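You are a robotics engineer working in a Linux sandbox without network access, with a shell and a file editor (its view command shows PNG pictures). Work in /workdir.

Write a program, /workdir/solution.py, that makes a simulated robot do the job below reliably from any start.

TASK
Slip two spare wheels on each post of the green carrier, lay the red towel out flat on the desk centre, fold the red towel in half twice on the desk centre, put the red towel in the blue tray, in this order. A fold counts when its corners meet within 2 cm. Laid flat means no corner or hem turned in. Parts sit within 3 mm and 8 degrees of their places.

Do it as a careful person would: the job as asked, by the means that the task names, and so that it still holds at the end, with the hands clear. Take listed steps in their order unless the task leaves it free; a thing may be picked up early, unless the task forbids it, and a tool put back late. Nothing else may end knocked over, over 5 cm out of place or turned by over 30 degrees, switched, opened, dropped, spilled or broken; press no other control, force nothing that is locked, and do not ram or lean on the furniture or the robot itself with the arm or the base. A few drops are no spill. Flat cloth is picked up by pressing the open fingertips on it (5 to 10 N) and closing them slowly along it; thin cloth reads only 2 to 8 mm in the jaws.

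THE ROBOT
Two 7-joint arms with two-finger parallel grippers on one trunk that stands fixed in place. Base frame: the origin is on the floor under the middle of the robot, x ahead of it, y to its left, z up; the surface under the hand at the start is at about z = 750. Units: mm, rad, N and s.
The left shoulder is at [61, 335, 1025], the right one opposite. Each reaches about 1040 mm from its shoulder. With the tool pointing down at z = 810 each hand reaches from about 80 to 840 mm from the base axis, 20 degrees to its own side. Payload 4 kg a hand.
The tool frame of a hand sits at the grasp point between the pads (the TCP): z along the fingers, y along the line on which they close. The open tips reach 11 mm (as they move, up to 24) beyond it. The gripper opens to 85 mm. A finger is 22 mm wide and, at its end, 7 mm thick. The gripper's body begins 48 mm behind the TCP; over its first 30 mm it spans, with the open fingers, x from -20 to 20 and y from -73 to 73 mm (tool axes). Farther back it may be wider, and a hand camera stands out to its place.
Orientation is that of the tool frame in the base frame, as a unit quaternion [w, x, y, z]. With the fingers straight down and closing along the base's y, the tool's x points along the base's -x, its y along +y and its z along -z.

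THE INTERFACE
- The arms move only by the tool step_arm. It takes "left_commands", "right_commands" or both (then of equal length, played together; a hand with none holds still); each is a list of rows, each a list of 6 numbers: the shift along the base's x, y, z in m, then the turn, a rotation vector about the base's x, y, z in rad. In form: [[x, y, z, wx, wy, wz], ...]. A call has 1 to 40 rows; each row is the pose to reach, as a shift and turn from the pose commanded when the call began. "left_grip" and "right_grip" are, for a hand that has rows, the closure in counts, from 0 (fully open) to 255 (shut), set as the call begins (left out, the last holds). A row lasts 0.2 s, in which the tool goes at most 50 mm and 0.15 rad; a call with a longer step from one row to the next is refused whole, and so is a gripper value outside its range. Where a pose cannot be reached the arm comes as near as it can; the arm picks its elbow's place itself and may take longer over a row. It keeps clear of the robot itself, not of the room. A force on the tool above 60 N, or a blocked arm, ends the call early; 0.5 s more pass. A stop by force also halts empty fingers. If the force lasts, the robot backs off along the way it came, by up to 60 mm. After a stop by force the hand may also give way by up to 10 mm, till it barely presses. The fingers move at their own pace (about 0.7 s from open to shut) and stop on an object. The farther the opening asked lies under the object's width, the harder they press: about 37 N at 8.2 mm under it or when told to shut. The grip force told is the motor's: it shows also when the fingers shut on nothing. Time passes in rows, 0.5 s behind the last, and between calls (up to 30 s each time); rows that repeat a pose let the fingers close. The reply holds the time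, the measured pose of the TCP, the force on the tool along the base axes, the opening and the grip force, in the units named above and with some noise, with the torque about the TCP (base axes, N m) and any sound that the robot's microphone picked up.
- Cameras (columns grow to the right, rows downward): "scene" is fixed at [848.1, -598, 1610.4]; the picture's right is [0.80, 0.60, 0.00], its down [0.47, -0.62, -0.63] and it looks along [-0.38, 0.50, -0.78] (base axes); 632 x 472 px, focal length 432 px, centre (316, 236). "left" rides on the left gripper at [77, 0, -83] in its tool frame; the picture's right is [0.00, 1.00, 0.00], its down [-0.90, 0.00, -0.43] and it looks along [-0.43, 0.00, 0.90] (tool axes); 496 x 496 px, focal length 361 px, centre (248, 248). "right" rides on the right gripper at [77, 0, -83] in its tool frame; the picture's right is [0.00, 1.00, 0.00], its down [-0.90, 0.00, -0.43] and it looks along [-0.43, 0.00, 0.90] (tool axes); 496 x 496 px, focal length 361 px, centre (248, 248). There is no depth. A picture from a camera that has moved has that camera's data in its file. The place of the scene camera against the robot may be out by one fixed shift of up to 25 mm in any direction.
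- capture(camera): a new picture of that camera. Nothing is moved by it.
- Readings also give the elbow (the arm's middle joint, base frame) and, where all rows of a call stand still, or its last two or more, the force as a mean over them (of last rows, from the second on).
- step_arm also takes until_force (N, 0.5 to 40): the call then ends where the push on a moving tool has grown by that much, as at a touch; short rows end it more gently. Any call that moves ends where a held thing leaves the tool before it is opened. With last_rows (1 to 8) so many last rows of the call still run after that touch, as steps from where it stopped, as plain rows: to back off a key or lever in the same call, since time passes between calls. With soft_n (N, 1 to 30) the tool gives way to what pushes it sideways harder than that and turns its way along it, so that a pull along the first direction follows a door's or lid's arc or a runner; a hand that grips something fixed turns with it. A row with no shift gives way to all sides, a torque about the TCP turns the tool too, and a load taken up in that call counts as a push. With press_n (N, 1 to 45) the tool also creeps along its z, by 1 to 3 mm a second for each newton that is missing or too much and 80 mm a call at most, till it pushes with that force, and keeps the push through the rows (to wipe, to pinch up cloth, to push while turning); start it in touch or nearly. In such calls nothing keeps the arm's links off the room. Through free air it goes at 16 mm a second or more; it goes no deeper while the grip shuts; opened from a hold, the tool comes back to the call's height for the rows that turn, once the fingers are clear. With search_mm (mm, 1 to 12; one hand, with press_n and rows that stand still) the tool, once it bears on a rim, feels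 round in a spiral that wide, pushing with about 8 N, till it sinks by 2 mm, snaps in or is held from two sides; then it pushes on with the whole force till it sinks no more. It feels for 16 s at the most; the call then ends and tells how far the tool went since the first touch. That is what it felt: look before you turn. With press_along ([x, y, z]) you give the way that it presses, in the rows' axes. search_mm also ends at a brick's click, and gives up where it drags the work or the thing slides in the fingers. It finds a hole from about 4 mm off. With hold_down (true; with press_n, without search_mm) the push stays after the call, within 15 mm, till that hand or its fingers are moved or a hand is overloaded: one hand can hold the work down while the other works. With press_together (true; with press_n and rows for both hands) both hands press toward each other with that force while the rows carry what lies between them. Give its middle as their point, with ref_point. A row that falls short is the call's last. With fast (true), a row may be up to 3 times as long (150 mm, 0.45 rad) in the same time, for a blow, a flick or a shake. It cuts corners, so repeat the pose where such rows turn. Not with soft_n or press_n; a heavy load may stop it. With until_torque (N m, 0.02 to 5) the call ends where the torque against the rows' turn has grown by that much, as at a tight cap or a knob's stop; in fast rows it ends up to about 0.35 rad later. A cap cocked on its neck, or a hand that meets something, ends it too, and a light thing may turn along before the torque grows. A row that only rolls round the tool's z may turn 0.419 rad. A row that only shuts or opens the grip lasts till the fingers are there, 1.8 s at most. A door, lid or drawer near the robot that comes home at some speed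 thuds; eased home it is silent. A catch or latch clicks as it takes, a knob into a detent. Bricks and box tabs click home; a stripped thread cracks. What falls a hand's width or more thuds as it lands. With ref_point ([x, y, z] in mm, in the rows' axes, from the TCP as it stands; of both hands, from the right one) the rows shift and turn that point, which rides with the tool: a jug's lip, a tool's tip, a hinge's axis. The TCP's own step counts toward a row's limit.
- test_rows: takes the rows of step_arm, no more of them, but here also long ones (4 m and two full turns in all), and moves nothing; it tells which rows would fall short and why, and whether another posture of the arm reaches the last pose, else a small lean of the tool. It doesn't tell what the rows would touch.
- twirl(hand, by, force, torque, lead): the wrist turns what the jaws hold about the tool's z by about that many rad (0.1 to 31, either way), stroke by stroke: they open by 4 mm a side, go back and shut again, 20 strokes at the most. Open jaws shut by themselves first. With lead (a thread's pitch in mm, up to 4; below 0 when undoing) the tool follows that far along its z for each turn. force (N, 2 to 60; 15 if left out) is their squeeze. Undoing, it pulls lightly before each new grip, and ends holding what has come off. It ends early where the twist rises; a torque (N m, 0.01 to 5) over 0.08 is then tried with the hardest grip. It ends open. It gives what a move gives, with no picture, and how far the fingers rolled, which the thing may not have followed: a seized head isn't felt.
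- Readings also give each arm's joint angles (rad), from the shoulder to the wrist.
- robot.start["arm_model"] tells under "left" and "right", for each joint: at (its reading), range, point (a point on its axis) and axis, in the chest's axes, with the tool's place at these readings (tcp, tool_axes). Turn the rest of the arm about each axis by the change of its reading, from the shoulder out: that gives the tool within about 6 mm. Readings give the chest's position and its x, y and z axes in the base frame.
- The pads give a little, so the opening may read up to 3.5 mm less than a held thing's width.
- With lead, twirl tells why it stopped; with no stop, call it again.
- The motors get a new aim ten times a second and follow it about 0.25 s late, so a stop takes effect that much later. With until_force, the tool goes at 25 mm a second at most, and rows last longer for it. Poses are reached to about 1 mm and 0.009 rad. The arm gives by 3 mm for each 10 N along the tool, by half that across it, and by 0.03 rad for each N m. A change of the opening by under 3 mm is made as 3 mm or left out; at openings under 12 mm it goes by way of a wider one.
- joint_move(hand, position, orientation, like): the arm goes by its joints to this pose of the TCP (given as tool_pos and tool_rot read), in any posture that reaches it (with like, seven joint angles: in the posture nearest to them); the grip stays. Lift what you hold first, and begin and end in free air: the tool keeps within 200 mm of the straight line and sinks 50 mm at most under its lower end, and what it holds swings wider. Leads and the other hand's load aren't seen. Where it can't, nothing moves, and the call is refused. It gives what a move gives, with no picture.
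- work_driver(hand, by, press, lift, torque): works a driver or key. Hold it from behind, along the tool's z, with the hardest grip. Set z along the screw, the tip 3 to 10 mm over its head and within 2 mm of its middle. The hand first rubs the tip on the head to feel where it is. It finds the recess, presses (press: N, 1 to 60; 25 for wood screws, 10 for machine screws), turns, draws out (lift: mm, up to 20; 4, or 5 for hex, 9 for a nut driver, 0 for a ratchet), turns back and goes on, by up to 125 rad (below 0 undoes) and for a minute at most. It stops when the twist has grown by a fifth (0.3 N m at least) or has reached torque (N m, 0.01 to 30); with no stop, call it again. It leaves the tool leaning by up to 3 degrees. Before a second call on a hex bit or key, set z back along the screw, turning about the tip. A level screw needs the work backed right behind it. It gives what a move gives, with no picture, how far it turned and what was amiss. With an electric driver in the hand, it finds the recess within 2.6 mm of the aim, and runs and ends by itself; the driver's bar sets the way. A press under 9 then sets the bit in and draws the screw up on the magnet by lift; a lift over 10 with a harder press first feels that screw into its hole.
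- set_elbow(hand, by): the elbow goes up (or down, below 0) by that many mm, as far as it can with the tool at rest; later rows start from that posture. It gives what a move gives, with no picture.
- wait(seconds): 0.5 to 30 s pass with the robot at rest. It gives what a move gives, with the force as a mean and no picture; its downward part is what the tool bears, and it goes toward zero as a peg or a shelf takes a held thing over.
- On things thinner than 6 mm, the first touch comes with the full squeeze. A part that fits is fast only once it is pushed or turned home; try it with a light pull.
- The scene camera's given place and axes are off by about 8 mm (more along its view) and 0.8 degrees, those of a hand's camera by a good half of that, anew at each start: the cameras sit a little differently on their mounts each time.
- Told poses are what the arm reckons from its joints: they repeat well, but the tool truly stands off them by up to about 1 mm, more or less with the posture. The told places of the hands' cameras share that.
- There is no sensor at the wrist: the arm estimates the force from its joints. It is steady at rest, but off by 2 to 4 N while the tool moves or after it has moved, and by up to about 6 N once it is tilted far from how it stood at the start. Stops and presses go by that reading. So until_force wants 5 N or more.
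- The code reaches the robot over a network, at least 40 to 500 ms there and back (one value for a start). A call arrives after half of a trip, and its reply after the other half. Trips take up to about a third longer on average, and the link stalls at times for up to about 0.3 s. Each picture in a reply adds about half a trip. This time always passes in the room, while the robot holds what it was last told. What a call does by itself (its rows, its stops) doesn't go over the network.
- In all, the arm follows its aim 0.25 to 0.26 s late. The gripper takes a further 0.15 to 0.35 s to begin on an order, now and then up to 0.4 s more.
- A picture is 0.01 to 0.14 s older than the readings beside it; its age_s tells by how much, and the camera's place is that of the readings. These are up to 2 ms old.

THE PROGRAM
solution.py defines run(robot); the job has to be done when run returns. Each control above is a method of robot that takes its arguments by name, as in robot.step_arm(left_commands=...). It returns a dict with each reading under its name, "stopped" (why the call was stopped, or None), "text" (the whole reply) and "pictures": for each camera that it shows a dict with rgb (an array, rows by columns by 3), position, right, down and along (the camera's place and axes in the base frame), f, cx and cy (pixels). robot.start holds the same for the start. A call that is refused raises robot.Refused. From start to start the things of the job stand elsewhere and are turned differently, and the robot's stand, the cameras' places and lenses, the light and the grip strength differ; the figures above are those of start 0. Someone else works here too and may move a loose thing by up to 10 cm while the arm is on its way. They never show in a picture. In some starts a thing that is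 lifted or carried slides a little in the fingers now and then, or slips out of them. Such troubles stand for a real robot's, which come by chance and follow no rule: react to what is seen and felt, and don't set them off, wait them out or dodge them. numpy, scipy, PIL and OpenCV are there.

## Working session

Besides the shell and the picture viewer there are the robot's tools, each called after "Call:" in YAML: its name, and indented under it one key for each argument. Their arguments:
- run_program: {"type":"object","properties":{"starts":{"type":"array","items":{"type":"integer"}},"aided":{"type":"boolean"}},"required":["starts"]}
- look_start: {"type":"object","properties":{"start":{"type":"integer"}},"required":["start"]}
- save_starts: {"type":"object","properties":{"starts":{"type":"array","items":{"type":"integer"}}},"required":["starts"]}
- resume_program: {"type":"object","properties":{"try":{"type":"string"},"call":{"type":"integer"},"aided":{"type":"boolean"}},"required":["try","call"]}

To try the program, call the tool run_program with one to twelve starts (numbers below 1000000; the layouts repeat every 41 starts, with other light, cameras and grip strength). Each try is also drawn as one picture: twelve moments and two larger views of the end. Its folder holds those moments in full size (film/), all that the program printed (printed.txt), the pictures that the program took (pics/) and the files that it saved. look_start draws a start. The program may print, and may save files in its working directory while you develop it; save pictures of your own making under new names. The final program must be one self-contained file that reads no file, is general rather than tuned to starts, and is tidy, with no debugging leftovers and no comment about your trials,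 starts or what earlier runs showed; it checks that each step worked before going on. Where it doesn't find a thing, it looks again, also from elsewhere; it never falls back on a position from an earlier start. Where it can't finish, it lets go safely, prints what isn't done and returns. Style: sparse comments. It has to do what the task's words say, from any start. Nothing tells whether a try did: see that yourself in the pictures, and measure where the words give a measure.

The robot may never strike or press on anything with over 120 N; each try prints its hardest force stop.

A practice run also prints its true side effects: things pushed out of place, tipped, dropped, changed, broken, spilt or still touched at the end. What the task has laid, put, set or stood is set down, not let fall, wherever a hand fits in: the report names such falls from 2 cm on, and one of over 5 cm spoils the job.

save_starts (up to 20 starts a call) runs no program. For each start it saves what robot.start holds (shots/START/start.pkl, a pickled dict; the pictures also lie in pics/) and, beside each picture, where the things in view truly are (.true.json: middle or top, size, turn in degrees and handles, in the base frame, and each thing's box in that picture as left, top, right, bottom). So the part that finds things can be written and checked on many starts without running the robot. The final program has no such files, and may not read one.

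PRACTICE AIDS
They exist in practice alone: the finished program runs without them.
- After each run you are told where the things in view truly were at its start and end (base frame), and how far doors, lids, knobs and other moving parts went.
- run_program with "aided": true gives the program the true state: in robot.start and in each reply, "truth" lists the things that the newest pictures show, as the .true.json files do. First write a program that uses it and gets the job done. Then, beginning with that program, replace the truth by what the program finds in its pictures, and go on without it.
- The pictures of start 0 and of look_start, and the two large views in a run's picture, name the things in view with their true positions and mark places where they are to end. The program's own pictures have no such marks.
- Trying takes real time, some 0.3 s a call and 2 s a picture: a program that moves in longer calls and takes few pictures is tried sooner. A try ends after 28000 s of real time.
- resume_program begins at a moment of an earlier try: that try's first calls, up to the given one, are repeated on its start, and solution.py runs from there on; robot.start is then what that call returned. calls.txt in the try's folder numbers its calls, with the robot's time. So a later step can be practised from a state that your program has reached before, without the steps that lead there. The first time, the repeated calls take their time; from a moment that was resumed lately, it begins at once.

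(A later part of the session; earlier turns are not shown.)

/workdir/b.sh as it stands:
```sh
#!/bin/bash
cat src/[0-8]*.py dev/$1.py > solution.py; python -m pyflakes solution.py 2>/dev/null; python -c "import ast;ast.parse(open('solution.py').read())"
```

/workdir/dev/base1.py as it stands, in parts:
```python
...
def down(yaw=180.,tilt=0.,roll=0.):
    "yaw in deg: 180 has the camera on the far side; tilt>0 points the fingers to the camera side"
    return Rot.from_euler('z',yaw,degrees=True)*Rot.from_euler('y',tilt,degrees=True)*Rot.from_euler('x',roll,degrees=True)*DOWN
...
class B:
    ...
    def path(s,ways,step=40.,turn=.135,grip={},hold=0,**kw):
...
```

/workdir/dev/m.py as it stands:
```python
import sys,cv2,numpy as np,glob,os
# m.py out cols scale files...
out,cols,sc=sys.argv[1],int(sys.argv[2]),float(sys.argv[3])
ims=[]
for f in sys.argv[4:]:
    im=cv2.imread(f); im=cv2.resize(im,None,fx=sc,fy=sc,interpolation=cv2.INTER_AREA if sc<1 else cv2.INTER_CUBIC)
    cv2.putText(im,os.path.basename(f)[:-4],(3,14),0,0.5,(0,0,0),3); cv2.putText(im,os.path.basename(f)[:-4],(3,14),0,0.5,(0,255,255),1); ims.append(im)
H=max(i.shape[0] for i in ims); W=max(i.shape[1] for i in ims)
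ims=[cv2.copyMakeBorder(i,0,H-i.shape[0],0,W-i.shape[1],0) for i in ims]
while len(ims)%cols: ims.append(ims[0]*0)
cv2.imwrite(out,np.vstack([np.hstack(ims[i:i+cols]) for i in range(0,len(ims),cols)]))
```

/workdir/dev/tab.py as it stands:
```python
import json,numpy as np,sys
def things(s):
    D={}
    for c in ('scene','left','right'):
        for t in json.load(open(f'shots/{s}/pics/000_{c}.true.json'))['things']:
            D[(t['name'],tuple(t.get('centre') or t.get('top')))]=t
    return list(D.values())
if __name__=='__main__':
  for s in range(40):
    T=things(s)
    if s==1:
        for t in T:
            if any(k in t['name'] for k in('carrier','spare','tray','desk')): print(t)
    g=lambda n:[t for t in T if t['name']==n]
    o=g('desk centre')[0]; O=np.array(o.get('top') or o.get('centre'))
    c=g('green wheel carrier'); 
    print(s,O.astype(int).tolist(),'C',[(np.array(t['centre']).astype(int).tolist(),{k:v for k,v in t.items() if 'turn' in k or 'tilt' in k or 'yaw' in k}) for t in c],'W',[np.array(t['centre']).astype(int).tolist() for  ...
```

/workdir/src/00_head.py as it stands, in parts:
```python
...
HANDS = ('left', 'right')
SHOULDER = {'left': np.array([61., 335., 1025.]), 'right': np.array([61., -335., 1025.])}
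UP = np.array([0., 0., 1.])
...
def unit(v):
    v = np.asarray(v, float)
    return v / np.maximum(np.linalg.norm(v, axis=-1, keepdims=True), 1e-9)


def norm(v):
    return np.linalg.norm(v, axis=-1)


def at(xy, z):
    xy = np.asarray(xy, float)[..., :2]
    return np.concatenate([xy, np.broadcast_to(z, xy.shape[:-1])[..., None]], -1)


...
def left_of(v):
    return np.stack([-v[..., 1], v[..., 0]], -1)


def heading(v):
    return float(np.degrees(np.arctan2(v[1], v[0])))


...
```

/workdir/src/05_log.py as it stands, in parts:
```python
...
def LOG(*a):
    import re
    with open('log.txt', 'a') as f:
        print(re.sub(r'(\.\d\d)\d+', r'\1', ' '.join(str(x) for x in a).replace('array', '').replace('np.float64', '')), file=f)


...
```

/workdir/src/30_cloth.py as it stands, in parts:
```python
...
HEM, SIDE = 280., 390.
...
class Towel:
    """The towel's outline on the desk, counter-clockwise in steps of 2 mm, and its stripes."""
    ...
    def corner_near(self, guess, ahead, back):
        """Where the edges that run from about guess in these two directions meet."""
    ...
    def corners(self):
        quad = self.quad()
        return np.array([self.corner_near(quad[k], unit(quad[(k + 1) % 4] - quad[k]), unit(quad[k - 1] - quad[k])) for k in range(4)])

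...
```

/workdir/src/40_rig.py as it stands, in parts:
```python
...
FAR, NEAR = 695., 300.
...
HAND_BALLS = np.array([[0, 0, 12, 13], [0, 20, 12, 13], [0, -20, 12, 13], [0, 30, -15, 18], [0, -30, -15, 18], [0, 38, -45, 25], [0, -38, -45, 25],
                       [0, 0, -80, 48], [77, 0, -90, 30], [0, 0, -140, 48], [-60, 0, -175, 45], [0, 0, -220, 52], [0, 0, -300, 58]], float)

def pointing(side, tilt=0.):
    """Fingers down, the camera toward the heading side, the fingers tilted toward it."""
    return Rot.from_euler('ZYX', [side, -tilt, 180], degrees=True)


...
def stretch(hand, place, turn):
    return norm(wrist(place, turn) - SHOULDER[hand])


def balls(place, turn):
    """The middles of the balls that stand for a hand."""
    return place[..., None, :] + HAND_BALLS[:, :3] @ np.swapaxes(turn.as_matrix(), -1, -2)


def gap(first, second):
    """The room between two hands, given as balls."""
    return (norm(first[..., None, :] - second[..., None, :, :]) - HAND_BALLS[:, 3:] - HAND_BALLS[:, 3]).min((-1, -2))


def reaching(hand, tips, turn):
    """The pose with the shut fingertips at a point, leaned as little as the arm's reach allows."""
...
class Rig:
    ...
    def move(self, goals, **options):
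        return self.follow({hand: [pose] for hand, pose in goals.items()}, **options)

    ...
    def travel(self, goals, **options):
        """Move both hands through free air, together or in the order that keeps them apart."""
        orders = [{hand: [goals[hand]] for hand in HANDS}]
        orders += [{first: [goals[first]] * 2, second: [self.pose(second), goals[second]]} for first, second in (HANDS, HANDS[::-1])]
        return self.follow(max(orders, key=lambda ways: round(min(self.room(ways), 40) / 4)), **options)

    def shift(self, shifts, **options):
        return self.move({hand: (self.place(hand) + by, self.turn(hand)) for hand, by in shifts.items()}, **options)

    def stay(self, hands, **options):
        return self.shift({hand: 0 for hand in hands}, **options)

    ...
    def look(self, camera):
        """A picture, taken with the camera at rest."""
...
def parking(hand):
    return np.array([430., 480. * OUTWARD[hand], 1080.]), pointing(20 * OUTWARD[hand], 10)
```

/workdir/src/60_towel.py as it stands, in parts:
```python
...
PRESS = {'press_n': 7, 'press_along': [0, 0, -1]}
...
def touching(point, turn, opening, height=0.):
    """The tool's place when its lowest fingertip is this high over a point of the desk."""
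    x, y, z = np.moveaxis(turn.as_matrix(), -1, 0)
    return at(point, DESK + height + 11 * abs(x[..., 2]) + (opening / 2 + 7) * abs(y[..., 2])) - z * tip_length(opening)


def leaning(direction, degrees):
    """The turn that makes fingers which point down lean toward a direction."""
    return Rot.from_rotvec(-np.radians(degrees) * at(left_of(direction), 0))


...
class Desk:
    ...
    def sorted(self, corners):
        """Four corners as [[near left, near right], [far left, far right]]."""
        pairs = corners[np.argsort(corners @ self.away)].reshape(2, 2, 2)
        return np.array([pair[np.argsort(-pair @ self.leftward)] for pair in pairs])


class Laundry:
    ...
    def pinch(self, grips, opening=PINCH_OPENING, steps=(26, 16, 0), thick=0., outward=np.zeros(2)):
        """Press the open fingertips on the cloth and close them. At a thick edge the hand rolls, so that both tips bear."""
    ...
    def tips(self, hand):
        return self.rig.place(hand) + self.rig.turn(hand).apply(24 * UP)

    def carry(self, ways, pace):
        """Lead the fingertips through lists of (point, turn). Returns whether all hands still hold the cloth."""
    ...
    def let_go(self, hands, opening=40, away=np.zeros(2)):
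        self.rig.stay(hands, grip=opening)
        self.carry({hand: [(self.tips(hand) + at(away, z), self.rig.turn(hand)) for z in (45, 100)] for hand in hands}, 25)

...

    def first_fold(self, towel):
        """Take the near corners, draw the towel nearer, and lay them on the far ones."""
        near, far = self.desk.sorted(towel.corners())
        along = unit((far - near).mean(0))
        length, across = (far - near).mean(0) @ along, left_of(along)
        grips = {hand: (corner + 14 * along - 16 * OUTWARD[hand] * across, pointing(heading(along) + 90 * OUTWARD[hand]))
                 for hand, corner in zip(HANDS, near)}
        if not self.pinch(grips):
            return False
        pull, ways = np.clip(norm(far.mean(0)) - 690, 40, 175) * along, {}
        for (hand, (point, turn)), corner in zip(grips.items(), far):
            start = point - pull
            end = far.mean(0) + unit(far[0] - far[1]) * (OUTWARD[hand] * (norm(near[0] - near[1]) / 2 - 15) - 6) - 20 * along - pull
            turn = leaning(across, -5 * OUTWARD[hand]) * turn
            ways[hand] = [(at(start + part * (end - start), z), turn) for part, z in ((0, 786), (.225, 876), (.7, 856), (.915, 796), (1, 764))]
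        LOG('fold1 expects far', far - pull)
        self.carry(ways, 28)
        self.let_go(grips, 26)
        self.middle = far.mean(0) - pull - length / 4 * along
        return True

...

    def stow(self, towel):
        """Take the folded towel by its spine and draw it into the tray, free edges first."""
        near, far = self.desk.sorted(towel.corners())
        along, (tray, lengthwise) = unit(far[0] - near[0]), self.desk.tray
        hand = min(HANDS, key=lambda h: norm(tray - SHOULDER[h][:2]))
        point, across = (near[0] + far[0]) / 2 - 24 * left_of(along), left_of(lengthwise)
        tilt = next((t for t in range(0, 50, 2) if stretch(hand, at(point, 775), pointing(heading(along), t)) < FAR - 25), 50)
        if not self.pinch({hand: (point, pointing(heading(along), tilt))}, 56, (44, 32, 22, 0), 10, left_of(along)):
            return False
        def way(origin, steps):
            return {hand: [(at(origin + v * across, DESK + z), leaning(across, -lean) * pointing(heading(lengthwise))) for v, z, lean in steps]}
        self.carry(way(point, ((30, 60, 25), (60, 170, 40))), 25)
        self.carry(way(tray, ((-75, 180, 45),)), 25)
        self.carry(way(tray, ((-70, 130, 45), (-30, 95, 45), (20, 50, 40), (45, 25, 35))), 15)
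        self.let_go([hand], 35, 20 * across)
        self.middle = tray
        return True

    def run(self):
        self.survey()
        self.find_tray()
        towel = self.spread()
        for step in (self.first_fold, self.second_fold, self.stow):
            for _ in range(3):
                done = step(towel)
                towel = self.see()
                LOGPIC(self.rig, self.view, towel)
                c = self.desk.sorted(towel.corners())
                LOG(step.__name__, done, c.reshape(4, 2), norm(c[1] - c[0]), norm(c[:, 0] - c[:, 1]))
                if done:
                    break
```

View /workdir/v/a.png

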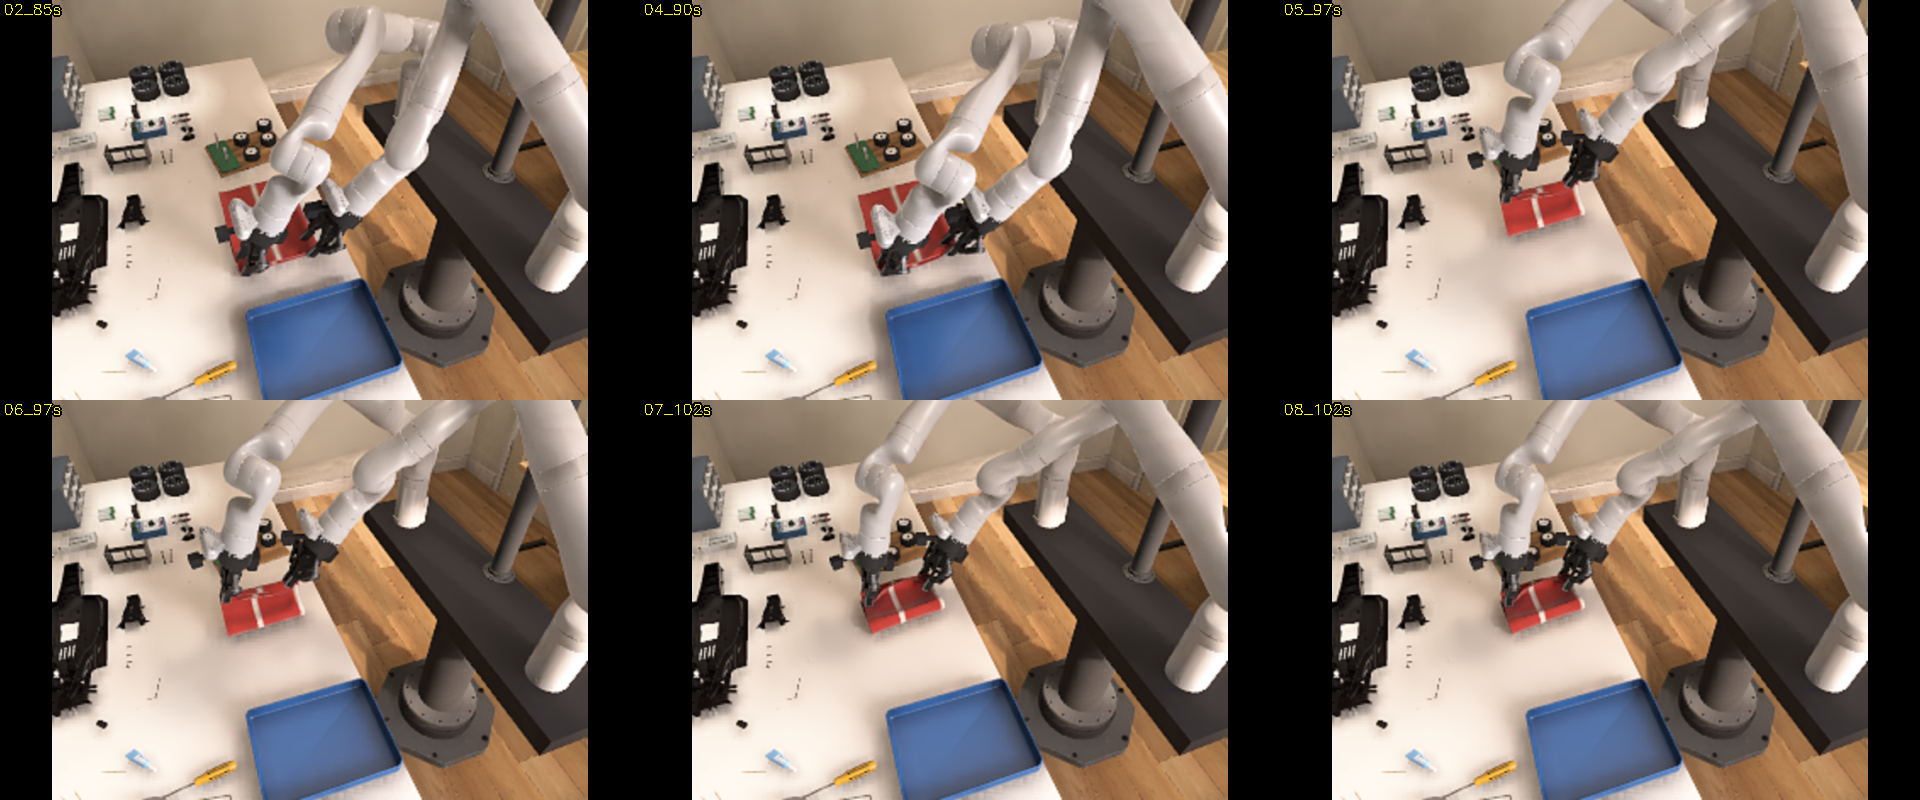

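```bash
cd /workdir && cat runs/022_start2/printed.txt | cut -c1-200; diff runs/022_start2/solution.py runs/021_start2/solution.py; cat runs/012_start2/printed.txt | cut -c1-200 | head -24
```

```text
TOWEL [[713.0, -159.0, 773.0], [720.0, -138.0, 759.0], [715.0, -137.0, 753.0], [713.0, -143.0, 786.0]] open 0.27 top 787.0 sides [26.2  7.9 33.6 20.6] {'centre': [619.0, -93.0, 764.0]}
move 3s clk 114.0 err 1.6  ('r', [560.0, -260.4, 899.6], [0.9, 1.2, -0.3], 85.3) ('l', [621.1, -16.7, 901.1], [0.3, -0.5, 0.0], 84.2)
move 2s clk 116.5 err 0.9  ('l', [620.7, -38.0, 834.7], [0.1, 0.9, 0.5], 55.4)
move 2s clk 117.8 err 1.4  ('l', [620.6, -38.3, 780.3], [1.3, 0.9, 1.7], 55.4)
move 4s clk 119.7 err 2.9  ('l', [621.2, -38.7, 776.6], [0.3, 2.0, 6.3], 56.2)
move 3s clk 121.1 err 2.4  ('l', [621.3, -40.6, 778.1], [1.3, -0.1, 5.4], 44.6)
move 3s clk 122.3 err 1.4  ('l', [621.9, -41.6, 778.8], [0.1, 0.3, 6.3], 31.7)
move 4s clk 123.8 err 2.0  ('l', [622.0, -39.7, 778.3], [-0.7, 1.3, 7.5], 25.6)
move 5s clk 125.2 err 1.1  ('l', [622.9, -39.2, 778.8], [-0.8, 0.6, 6.8], 11.5)
TOWEL [[714.0, -151.0, 773.0], [721.0, -129.0, 759.0], [716.0, -129.0, 753.0], [713.0, -134.0, 787.0]] open 0.25 top 794.0 sides [27.   7.8 34.5 22. ] {'centre': [620.0, -83.0, 764.0]}
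move 8s clk 128.1 err 7.2  ('l', [617.0, 35.3, 931.9], [-0.2, -1.4, -2.9], 10.1)
TOWEL [[687.0, 7.0, 809.0], [678.0, 22.0, 802.0], [655.0, 40.0, 791.0], [697.0, 1.0, 833.0]] open 0.15 top 946.0 sides [18.8 31.2 71.1 26.7] {'centre': [617.0, 19.0, 873.0]}
move 8s clk 130.9 err 6.9  ('l', [591.9, 258.9, 935.9], [-0.8, -1.6, -2.4], 10.1)
TOWEL [[665.0, 224.0, 816.0], [656.0, 237.0, 808.0], [627.0, 258.0, 795.0], [672.0, 219.0, 839.0]] open 0.15 top 950.0 sides [17.7 38.1 74.  24.6] {'centre': [592.0, 240.0, 878.0]}
move 12s clk 135.5 err 5.9  ('l', [593.2, 375.1, 789.1], [-0.9, -3.0, 1.4], 10.1)
TOWEL [[684.0, 260.0, 778.0], [686.0, 271.0, 763.0], [685.0, 278.0, 757.0], [685.0, 279.0, 791.0]] open 0.25 top 802.0 sides [18.7  9.3 34.  23. ] {'centre': [592.0, 328.0, 770.0]}
move 4s clk 137.2 err 7.3  ('l', [592.2, 375.5, 788.0], [-0.3, -1.4, -1.6], 37.1)
TOWEL [[684.0, 260.0, 778.0], [686.0, 271.0, 763.0], [685.0, 278.0, 757.0], [686.0, 280.0, 791.0]] open 0.25 top 800.0 sides [18.7  9.3 34.1 23.9] {'centre': [592.0, 328.0, 770.0]}
move 2s clk 138.7 err 7.0  ('l', [592.6, 395.5, 848.1], [-1.5, -0.3, -1.5], 37.1)
move 2s clk 140.7 err 6.2  ('l', [513.0, 316.7, 1044.2], [-1.4, -2.1, -0.7], 84.2)
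TOWEL [[684.0, 260.0, 778.0], [686.0, 271.0, 763.0], [685.0, 278.0, 757.0], [686.0, 281.0, 791.0]] open 0.26 top 795.0 sides [18.7  9.3 34.1 24.8] {'centre': [592.0, 328.0, 769.0]}
125,139c125,141
<     h='left'; T=np.array([595.,316])
<     S=np.array([620.,-17.])
<     b.move({'right':([560,-260,900],down(270,55)),h:(v3(S,900),down())})
<     P=S-[0,24]
<     edge2(b,{h:(P,down(180,0))},[0,1],w=56,steps=(44,32,22,0),thick=10,high=60)
<     b.towel('right'); b.cap('left')
<     def at(p,z,l): 
<         Q=lean(down(),0,-l); return (v3(p,750+z)-24*Q.apply(Z),Q)
<     def go(*w,**k): b.path({h:[at(*q) for q in w]},**k)
<     go((P+[0,30],60,25),(P+[0,60],170,40),step=25); b.towel('right'); b.cap('scene')
<     go((T+[0,-75],175,45),step=30); b.towel('scene')
<     go((T+[0,-70],130,45),(T+[0,-30],95,45),(T+[0,20],50,40),(T+[0,45],25,35),step=15,hold=2); b.towel('left')
<     b.grip({h:35}); b.towel('left')
<     b.by({h:[0,20,60]})
<     b.move({h:(v3(T-[80,0],1050),down(180,25))},grip={h:85}); b.towel('left')
---
>     x1=(C[0][0]+C[3][0])/2; y1=(C[0][1]+C[3][1])/2; x2=(C[1][0]+C[2][0])/2; y2=(C[1][1]+C[2][1])/2
>     R={'left':down(180,38),'right':down(180,25)}
>     P={'left':np.array([x1-158,y1-16]),'right':np.array([x1-8,y1-16])}
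>     edge2(b,{h:(P[h],R[h]) for h in LR},[0,1])
>     b.towel('left'); b.cap('right')
>     R={h:b.rot(h) for h in LR}
>     R1={'left':down(180,38),'right':down(180,15)}
>     E={'left':np.array([x2-158,y2+40]),'right':np.array([x2-8,y2+40])}
>     A={h:arc(P[h],E[h],R[h],R1[h],h,H=80,z1=778) for h in LR}
>     b.path({h:A[h][:10] for h in LR},step=30); C=b.towel('left'); b.cap('right')
>     y2=(C[1][1]+C[2][1])/2; x2=(C[1][0]+C[2][0])/2
>     E={'left':np.array([x2-163,y2+28]),'right':np.array([x2-13,y2+28])}
>     A={h:arc(P[h],E[h],R[h],R1[h],h,H=80,z1=778) for h in LR}
>     b.path({h:A[h][10:] for h in LR},step=30); b.towel('right'); b.cap('left')
>     b.grip({'left':40,'right':40}); b.towel('right'); b.cap('left')
>     b.by({h:[0,-15,60] for h in LR})
>     C=overhead(b,520)
TOWEL [[489.0, 117.0, 759.0], [470.0, -161.0, 753.0], [859.0, -168.0, 753.0], [875.0, 96.0, 753.0]] open 0.99 top 759.0 sides [278.7 389.1 264.5 386.6] {'centre': [675.0, -33.0, 753.0]}
move 3s clk 56.7 err 1.4  ('l', [448.8, 200.0, 950.8], [0.6, -0.6, -1.4], 85.3) ('r', [450.5, -200.4, 949.4], [-0.1, -0.1, -1.3], 84.2)
move 1s clk 58.6 err 1.6  ('l', [501.7, 101.9, 811.9], [-0.7, -0.3, 0.0], 37.1) ('r', [484.6, -145.2, 810.7], [-0.2, 1.1, -0.6], 37.1)
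move 1s clk 59.6 err 1.1  ('l', [502.4, 101.3, 780.8], [0.1, 0.4, 1.1], 37.1) ('r', [484.3, -144.7, 779.5], [-1.1, 0.3, 0.9], 37.1)
move 3s clk 61.3 err 4.5  ('l', [502.8, 101.8, 775.8], [-0.9, 1.6, 5.1], 37.1) ('r', [485.3, -144.7, 775.6], [-2.0, 1.0, 5.8], 37.1)
move 8s clk 64.6 err 2.3  ('l', [503.9, 101.1, 777.2], [1.4, 1.8, 7.0], 4.3) ('r', [486.8, -144.6, 777.3], [-0.6, -0.2, 7.1], 4.3)
TOWEL [[503.0, 106.0, 770.0], [485.0, -161.0, 753.0], [847.0, -179.0, 753.0], [866.0, 91.0, 753.0]] open 0.95 top 770.0 sides [268.1 362.4 270.7 363.7] {'centre': [664.0, -35.0, 753.0]}
move 12s clk 69.2 err 5.4  ('l', [608.1, 91.4, 875.0], [-1.6, -0.3, -0.4], 4.3) ('r', [608.2, -157.9, 875.5], [-0.5, 0.8, -0.3], 4.3)
TOWEL [[607.0, 96.0, 869.0], [607.0, -174.0, 852.0], [711.0, -165.0, 753.0], [711.0, 106.0, 753.0]] open 0.5 top 869.0 sides [270.5 143.9 271.  156.1] {'centre': [604.0, -34.0, 776.0]}
move 7s clk 71.8 err 4.6  ('l', [689.6, 92.7, 783.7], [-0.5, -0.4, 1.4], 4.3) ('r', [687.9, -151.6, 784.6], [-1.2, -1.3, 1.7], 4.3)
TOWEL [[688.0, 98.0, 777.0], [687.0, -168.0, 760.0], [719.0, -166.0, 753.0], [720.0, 108.0, 754.0]] open 0.5 top 777.0 sides [266.5  32.8 274.   40.7] {'centre': [627.0, -33.0, 756.0]}
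move 5s clk 73.7 err 5.3  ('l', [689.2, 92.7, 783.8], [-0.5, 0.0, 0.8], 28.4) ('r', [688.5, -151.8, 783.4], [-0.5, -1.4, -0.1], 28.4)
TOWEL [[700.0, 104.0, 775.0], [698.0, -167.0, 782.0], [710.0, -167.0, 753.0], [710.0, 108.0, 754.0]] open 0.51 top 782.0 sides [271.1  31.4 275.   23.6] {'centre': [622.0, -34.0, 756.0]}
move 3s clk 75.8 err 5.1  ('l', [689.6, 92.5, 843.1], [0.1, 0.9, -1.0], 28.4) ('r', [689.1, -151.8, 843.4], [0.0, 0.9, -0.1], 28.4)
move 3s clk 79.6 err 4.9  ('l', [447.8, 330.0, 995.6], [0.8, -0.6, -0.8], 85.0) ('r', [517.6, -40.6, 1096.0], [-2.1, -1.0, -0.8], 84.2)
TOWEL [[711.0, 105.0, 759.0], [717.0, -168.0, 764.0], [713.0, -167.0, 753.0], [713.0, 107.0, 753.0]] open 0.52 top 767.0 sides [273.1  11.7 274.    6.6] {'centre': [623.0, -34.0, 756.0]}
move 3s clk 83.2 err 14.7  ('l', [529.4, 99.1, 828.3], [-1.7, -0.3, 0.5], 43.9) ('r', [683.5, 87.0, 839.2], [-3.3, 0.2, -0.4], 43.6)
   SHORT ['right hand out of reach, approached as far as the arm can: row 9 (row 9: joint 4 at its end (1 is at the shoulder); short by 15.0 mm and 0.017 rad)', "left joints allow a turn about the too
move 3s clk 85.7 err 20.4  ('l', [531.8, 99.4, 782.1], [-0.8, -0.6, 1.3], 43.9) ('r', [688.6, 90.5, 799.3], [-0.6, 0.4, -0.1], 43.6)
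   SHORT ['right hand out of reach, approached as far as the arm can: row 2 (row 2: joint 4 at its end (1 is at the shoulder); short by 21.0 mm and 0.017 rad)', "left joints allow a turn about the too
move 4s clk 87.4 err 15.7  ('l', [532.0, 99.5, 778.3], [-0.9, 0.2, 5.5], 43.9) ('r', [688.6, 89.5, 783.6], [-0.4, -0.6, -0.8], 43.6)
move 11s clk 90.7 err 3.2  ('l', [532.5, 97.6, 779.9], [-2.2, 0.0, 7.7], 4.0) ('r', [689.5, 90.5, 780.7], [-3.4, -0.9, 6.8], 4.0)
TOWEL [[712.0, 94.0, 758.0], [716.0, -152.0, 764.0], [712.0, -150.0, 753.0], [711.0, 127.0, 754.0]] open 0.5 top 775.0 sides [246.1  11.9 277.   33.3] {'centre': [622.0, -17.0, 756.0]}
move 6s clk 92.6 err 187.9  ('l', [529.4, 99.0, 793.2], [0.3, 0.4, 0.9], 3.2) ('r', [689.3, 90.7, 783.3], [-2.5, 0.0, 0.1], 4.0)
```

```bash
cd /workdir && ls runs/021_start2/pics runs/022_start2/pics; python dev/m.py v/a.png 4 1.0 $(ls runs/021_start2/pics/*.png | tail -8) $(ls runs/022_start2/pics/*.png | tail -9 | grep -v scene | head -4)
```

```text
runs/021_start2/pics:
068_right.json
068_right.png
069_right.json
069_right.png
079_left.json
079_left.png
080_right.json
080_right.png
083_left.json
083_left.png
084_right.json
084_right.png
086_right.json
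086_right.png
087_left.json
087_left.png
090_right.json
090_right.png
091_left.json
091_left.png
095_right.json
095_right.png

runs/022_start2/pics:
096_right.json
096_right.png
097_right.json
097_right.png
108_right.json
108_right.png
109_left.json
109_left.png
112_right.json
112_right.png
113_scene.json
113_scene.png
115_scene.json
115_scene.png
117_left.json
117_left.png
119_left.json
119_left.png
123_left.json
123_left.png
```

View /workdir/v/a.png

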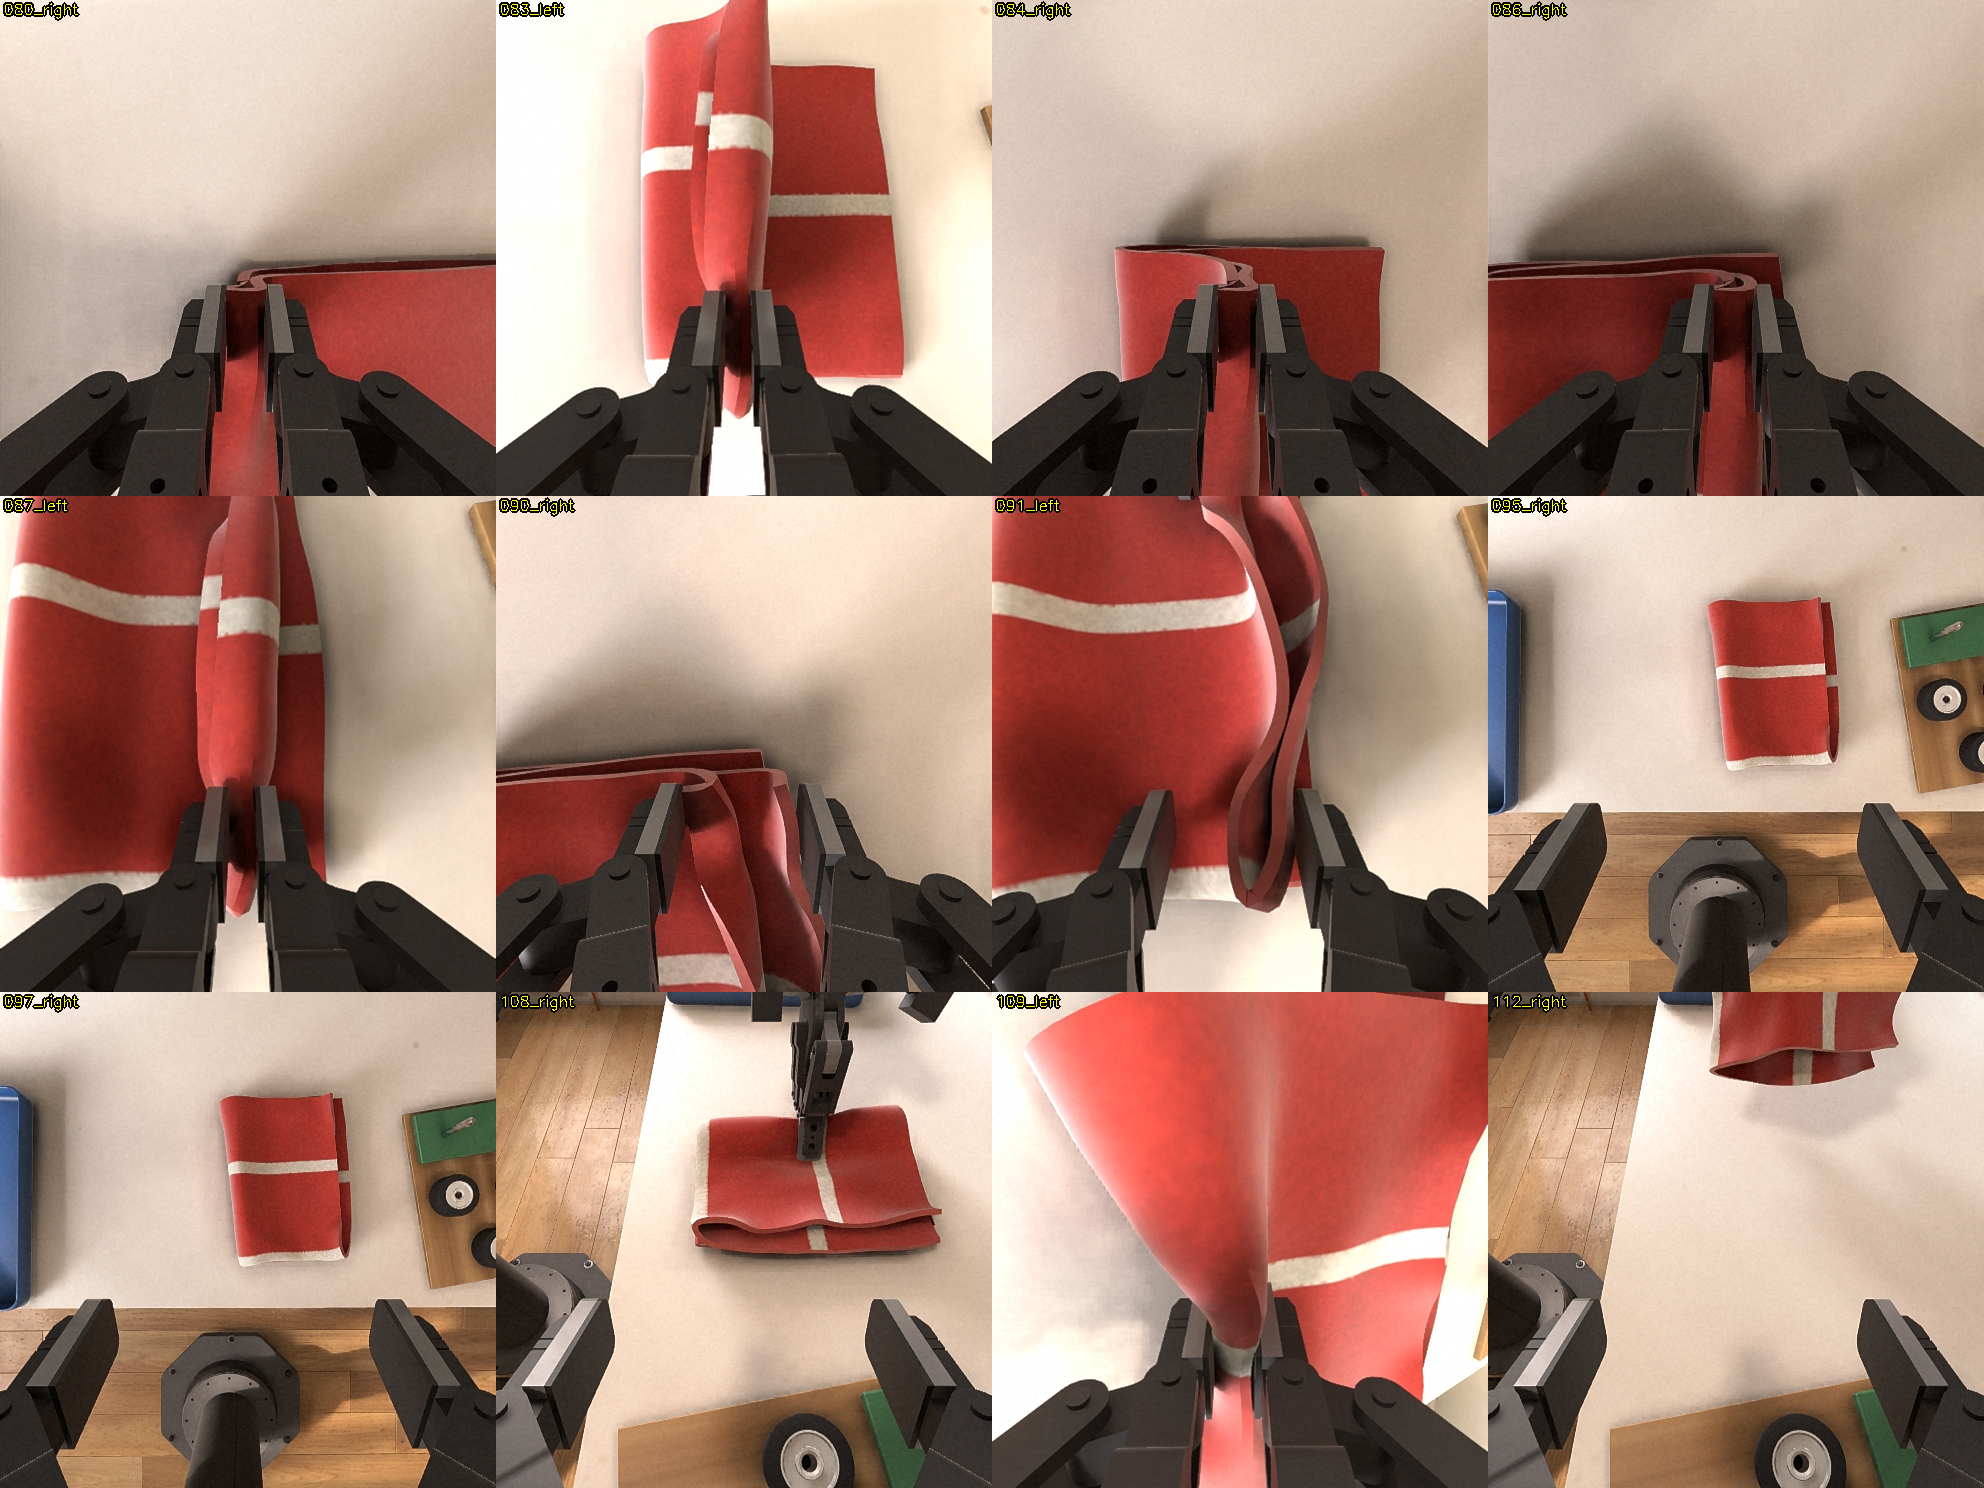

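```bash
cd /workdir && python - <<'E'
s=open('src/40_rig.py').read()
s=s.replace("[0, 0, -80, 48], [77, 0, -90, 30], [0, 0, -140, 48], [-60, 0, -175, 45], [0, 0, -220, 52], [0, 0, -300, 58]], float)",
"[0, 0, -80, 44], [80, 0, -92, 28], [0, 0, -130, 44], [50, 22, -172, 25], [50, -22, -172, 25], [0, 0, -180, 46],\n                       [0, 0, -235, 46], [0, 0, -300, 56]], float)")
open('src/40_rig.py','w').write(s)
s=open('src/60_towel.py').read()
a=s.index('    def first_fold'); b=s.index('    def stow')
s=s[:a]+'''    def corner_seen(self, hand, guess, one_way, other_way):
        """Where the hand's camera shows the corner that should lie about here."""
        towel = Towel(self.rig.look(hand), guess)
        for _ in range(2 * towel.found):
            guess = towel.corner_near(guess, one_way, other_way)
        return guess

    def first_fold(self, towel):
        """Take the near corners, draw the towel nearer, and lay them on the far ones."""
        near, far = self.desk.sorted(towel.corners())
        along = unit((far - near).mean(0))
        across, inward = left_of(along), np.array([[-1], [1]]) * left_of(along)
        turns = [pointing(heading(-way)) for way in inward]
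        points = near + 14 * along + 16 * inward
        if not self.pinch(dict(zip(HANDS, zip(points, turns)))):
            return False
        pull = np.clip(norm(far.mean(0)) - 710, 20, 155)
        start, far = points - pull * along, far - (pull + 20) * along
        for stage in ((0, 786), (.225, 876), (.7, 856)), ((.915, 797), (1, 767)):
            end = far.mean(0) - 20 * along - 7 * across + np.outer([1, -1], unit(far[0] - far[1])) * (norm(points[0] - points[1]) / 2 + 1)
            self.carry({hand: [(at(start[k] + part * (end[k] - start[k]), z), leaning(inward[k], 5) * turns[k]) for part, z in stage]
                        for k, hand in enumerate(HANDS)}, 28)
            if stage[-1][0] < 1:
                LOG('fold1 guess', far.ravel())
                far = np.array([self.corner_seen(hand, far[k], -along, inward[k]) for k, hand in enumerate(HANDS)])
                LOG('fold1 seen', far.ravel())
        self.let_go(HANDS, 26)
        self.middle = far.mean(0) - SIDE / 4 * along
        return True

    def second_fold(self, towel):
        """Take the left edge with one hand behind the other, and lay it on the right edge."""
        near, far = self.desk.sorted(towel.corners())
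        along = unit((far - near).mean(0))
        outer, inner = sorted(HANDS, key=lambda hand: norm(self.middle - SHOULDER[hand][:2]))
        across, side, backs = left_of(along), heading(along), {outer: 8, inner: 158}
        tilt = next((t for t in range(16, 50, 2) if max(stretch(outer, at(p, 775), pointing(side, t)) for p in far) < FAR - 15), 50)
        turns = {outer: pointing(side, tilt), inner: pointing(side, tilt + 16)}
        starts = {hand: far[0] + back * unit(near[0] - far[0]) - 18 * across for hand, back in backs.items()}
        if not self.pinch({hand: (starts[hand], turns[hand]) for hand in HANDS}, 38, (30, 22, 15, 0), 6, across):
            return False
        corner = far[1] + 12 * across
        for parts in (.125, .25, .375, .5, .625), (.75, .875, 1):
            ends = {hand: corner + back * unit(near[1] - far[1]) + 24 * across for hand, back in backs.items()}
            self.carry({hand: [(at(starts[hand] + (ends[hand] - starts[hand]) * (1 - np.cos(np.pi * p)) / 2, 757 + 23 * p + 80 * np.sin(np.pi * p)),
                                leaning(across, 8 * (1 + np.cos(np.pi * p))) * turns[hand]) for p in parts] for hand in HANDS}, 20)
            LOG('fold2 guess', corner)
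            corner = self.corner_seen('right', corner, -along, across)
            LOG('fold2 seen', corner, {h: self.tips(h) for h in HANDS})
        self.let_go(HANDS, 40, -15 * across)
        self.middle = self.middle - (HEM / 4 - 20) * across
        return True

    def smooth(self, towel):
        """Press the curled edge of the top layers down."""
        near, far = self.desk.sorted(towel.corners())
        along = unit((far - near).mean(0))
        hand = min(HANDS, key=lambda h: norm(far[1] - SHOULDER[h][:2]))
        for back in (15, 85, 155):
            point = far[1] - back * along + 22 * left_of(along)
            place, turn = reaching(hand, at(point, 790), pointing(heading(along)))
            self.rig.travel({**{h: parking(h) for h in HANDS}, hand: (place + 25 * UP, turn)}, grip=20)
            self.rig.move({hand: (place - 15 * UP, turn)}, pace=10)
            self.rig.stay([hand], hold=6, **PRESS)
            LOG('pressed', self.tips(hand))
            self.rig.shift({hand: 50 * UP}, pace=15)
        return True

'''+s[b:]
s=s.replace("for step in (self.first_fold, self.second_fold, self.stow):","for step in (self.first_fold, self.second_fold, self.smooth, self.stow):")
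open('src/60_towel.py','w').write(s)
E
python - <<'E'
import sys; sys.path.insert(0,'/workdir/dev')
from load import *
for f,n in ((25,38),(15,38),(16,32),(30,46),(40,56),(20,45)):
    print(f,n,gap(balls(touching(np.array([680.,0]),pointing(0,f),38),pointing(0,f)),balls(touching(np.array([530.,0]),pointing(0,n),38),pointing(0,n))))
E
./b.sh r_towel
```

```text
25 38 9.024729715753935
15 38 42.97548645686156
16 32 27.33485058662606
30 46 9.408908564882424
40 56 -0.6732458608763636
20 45 41.54094848059765
```

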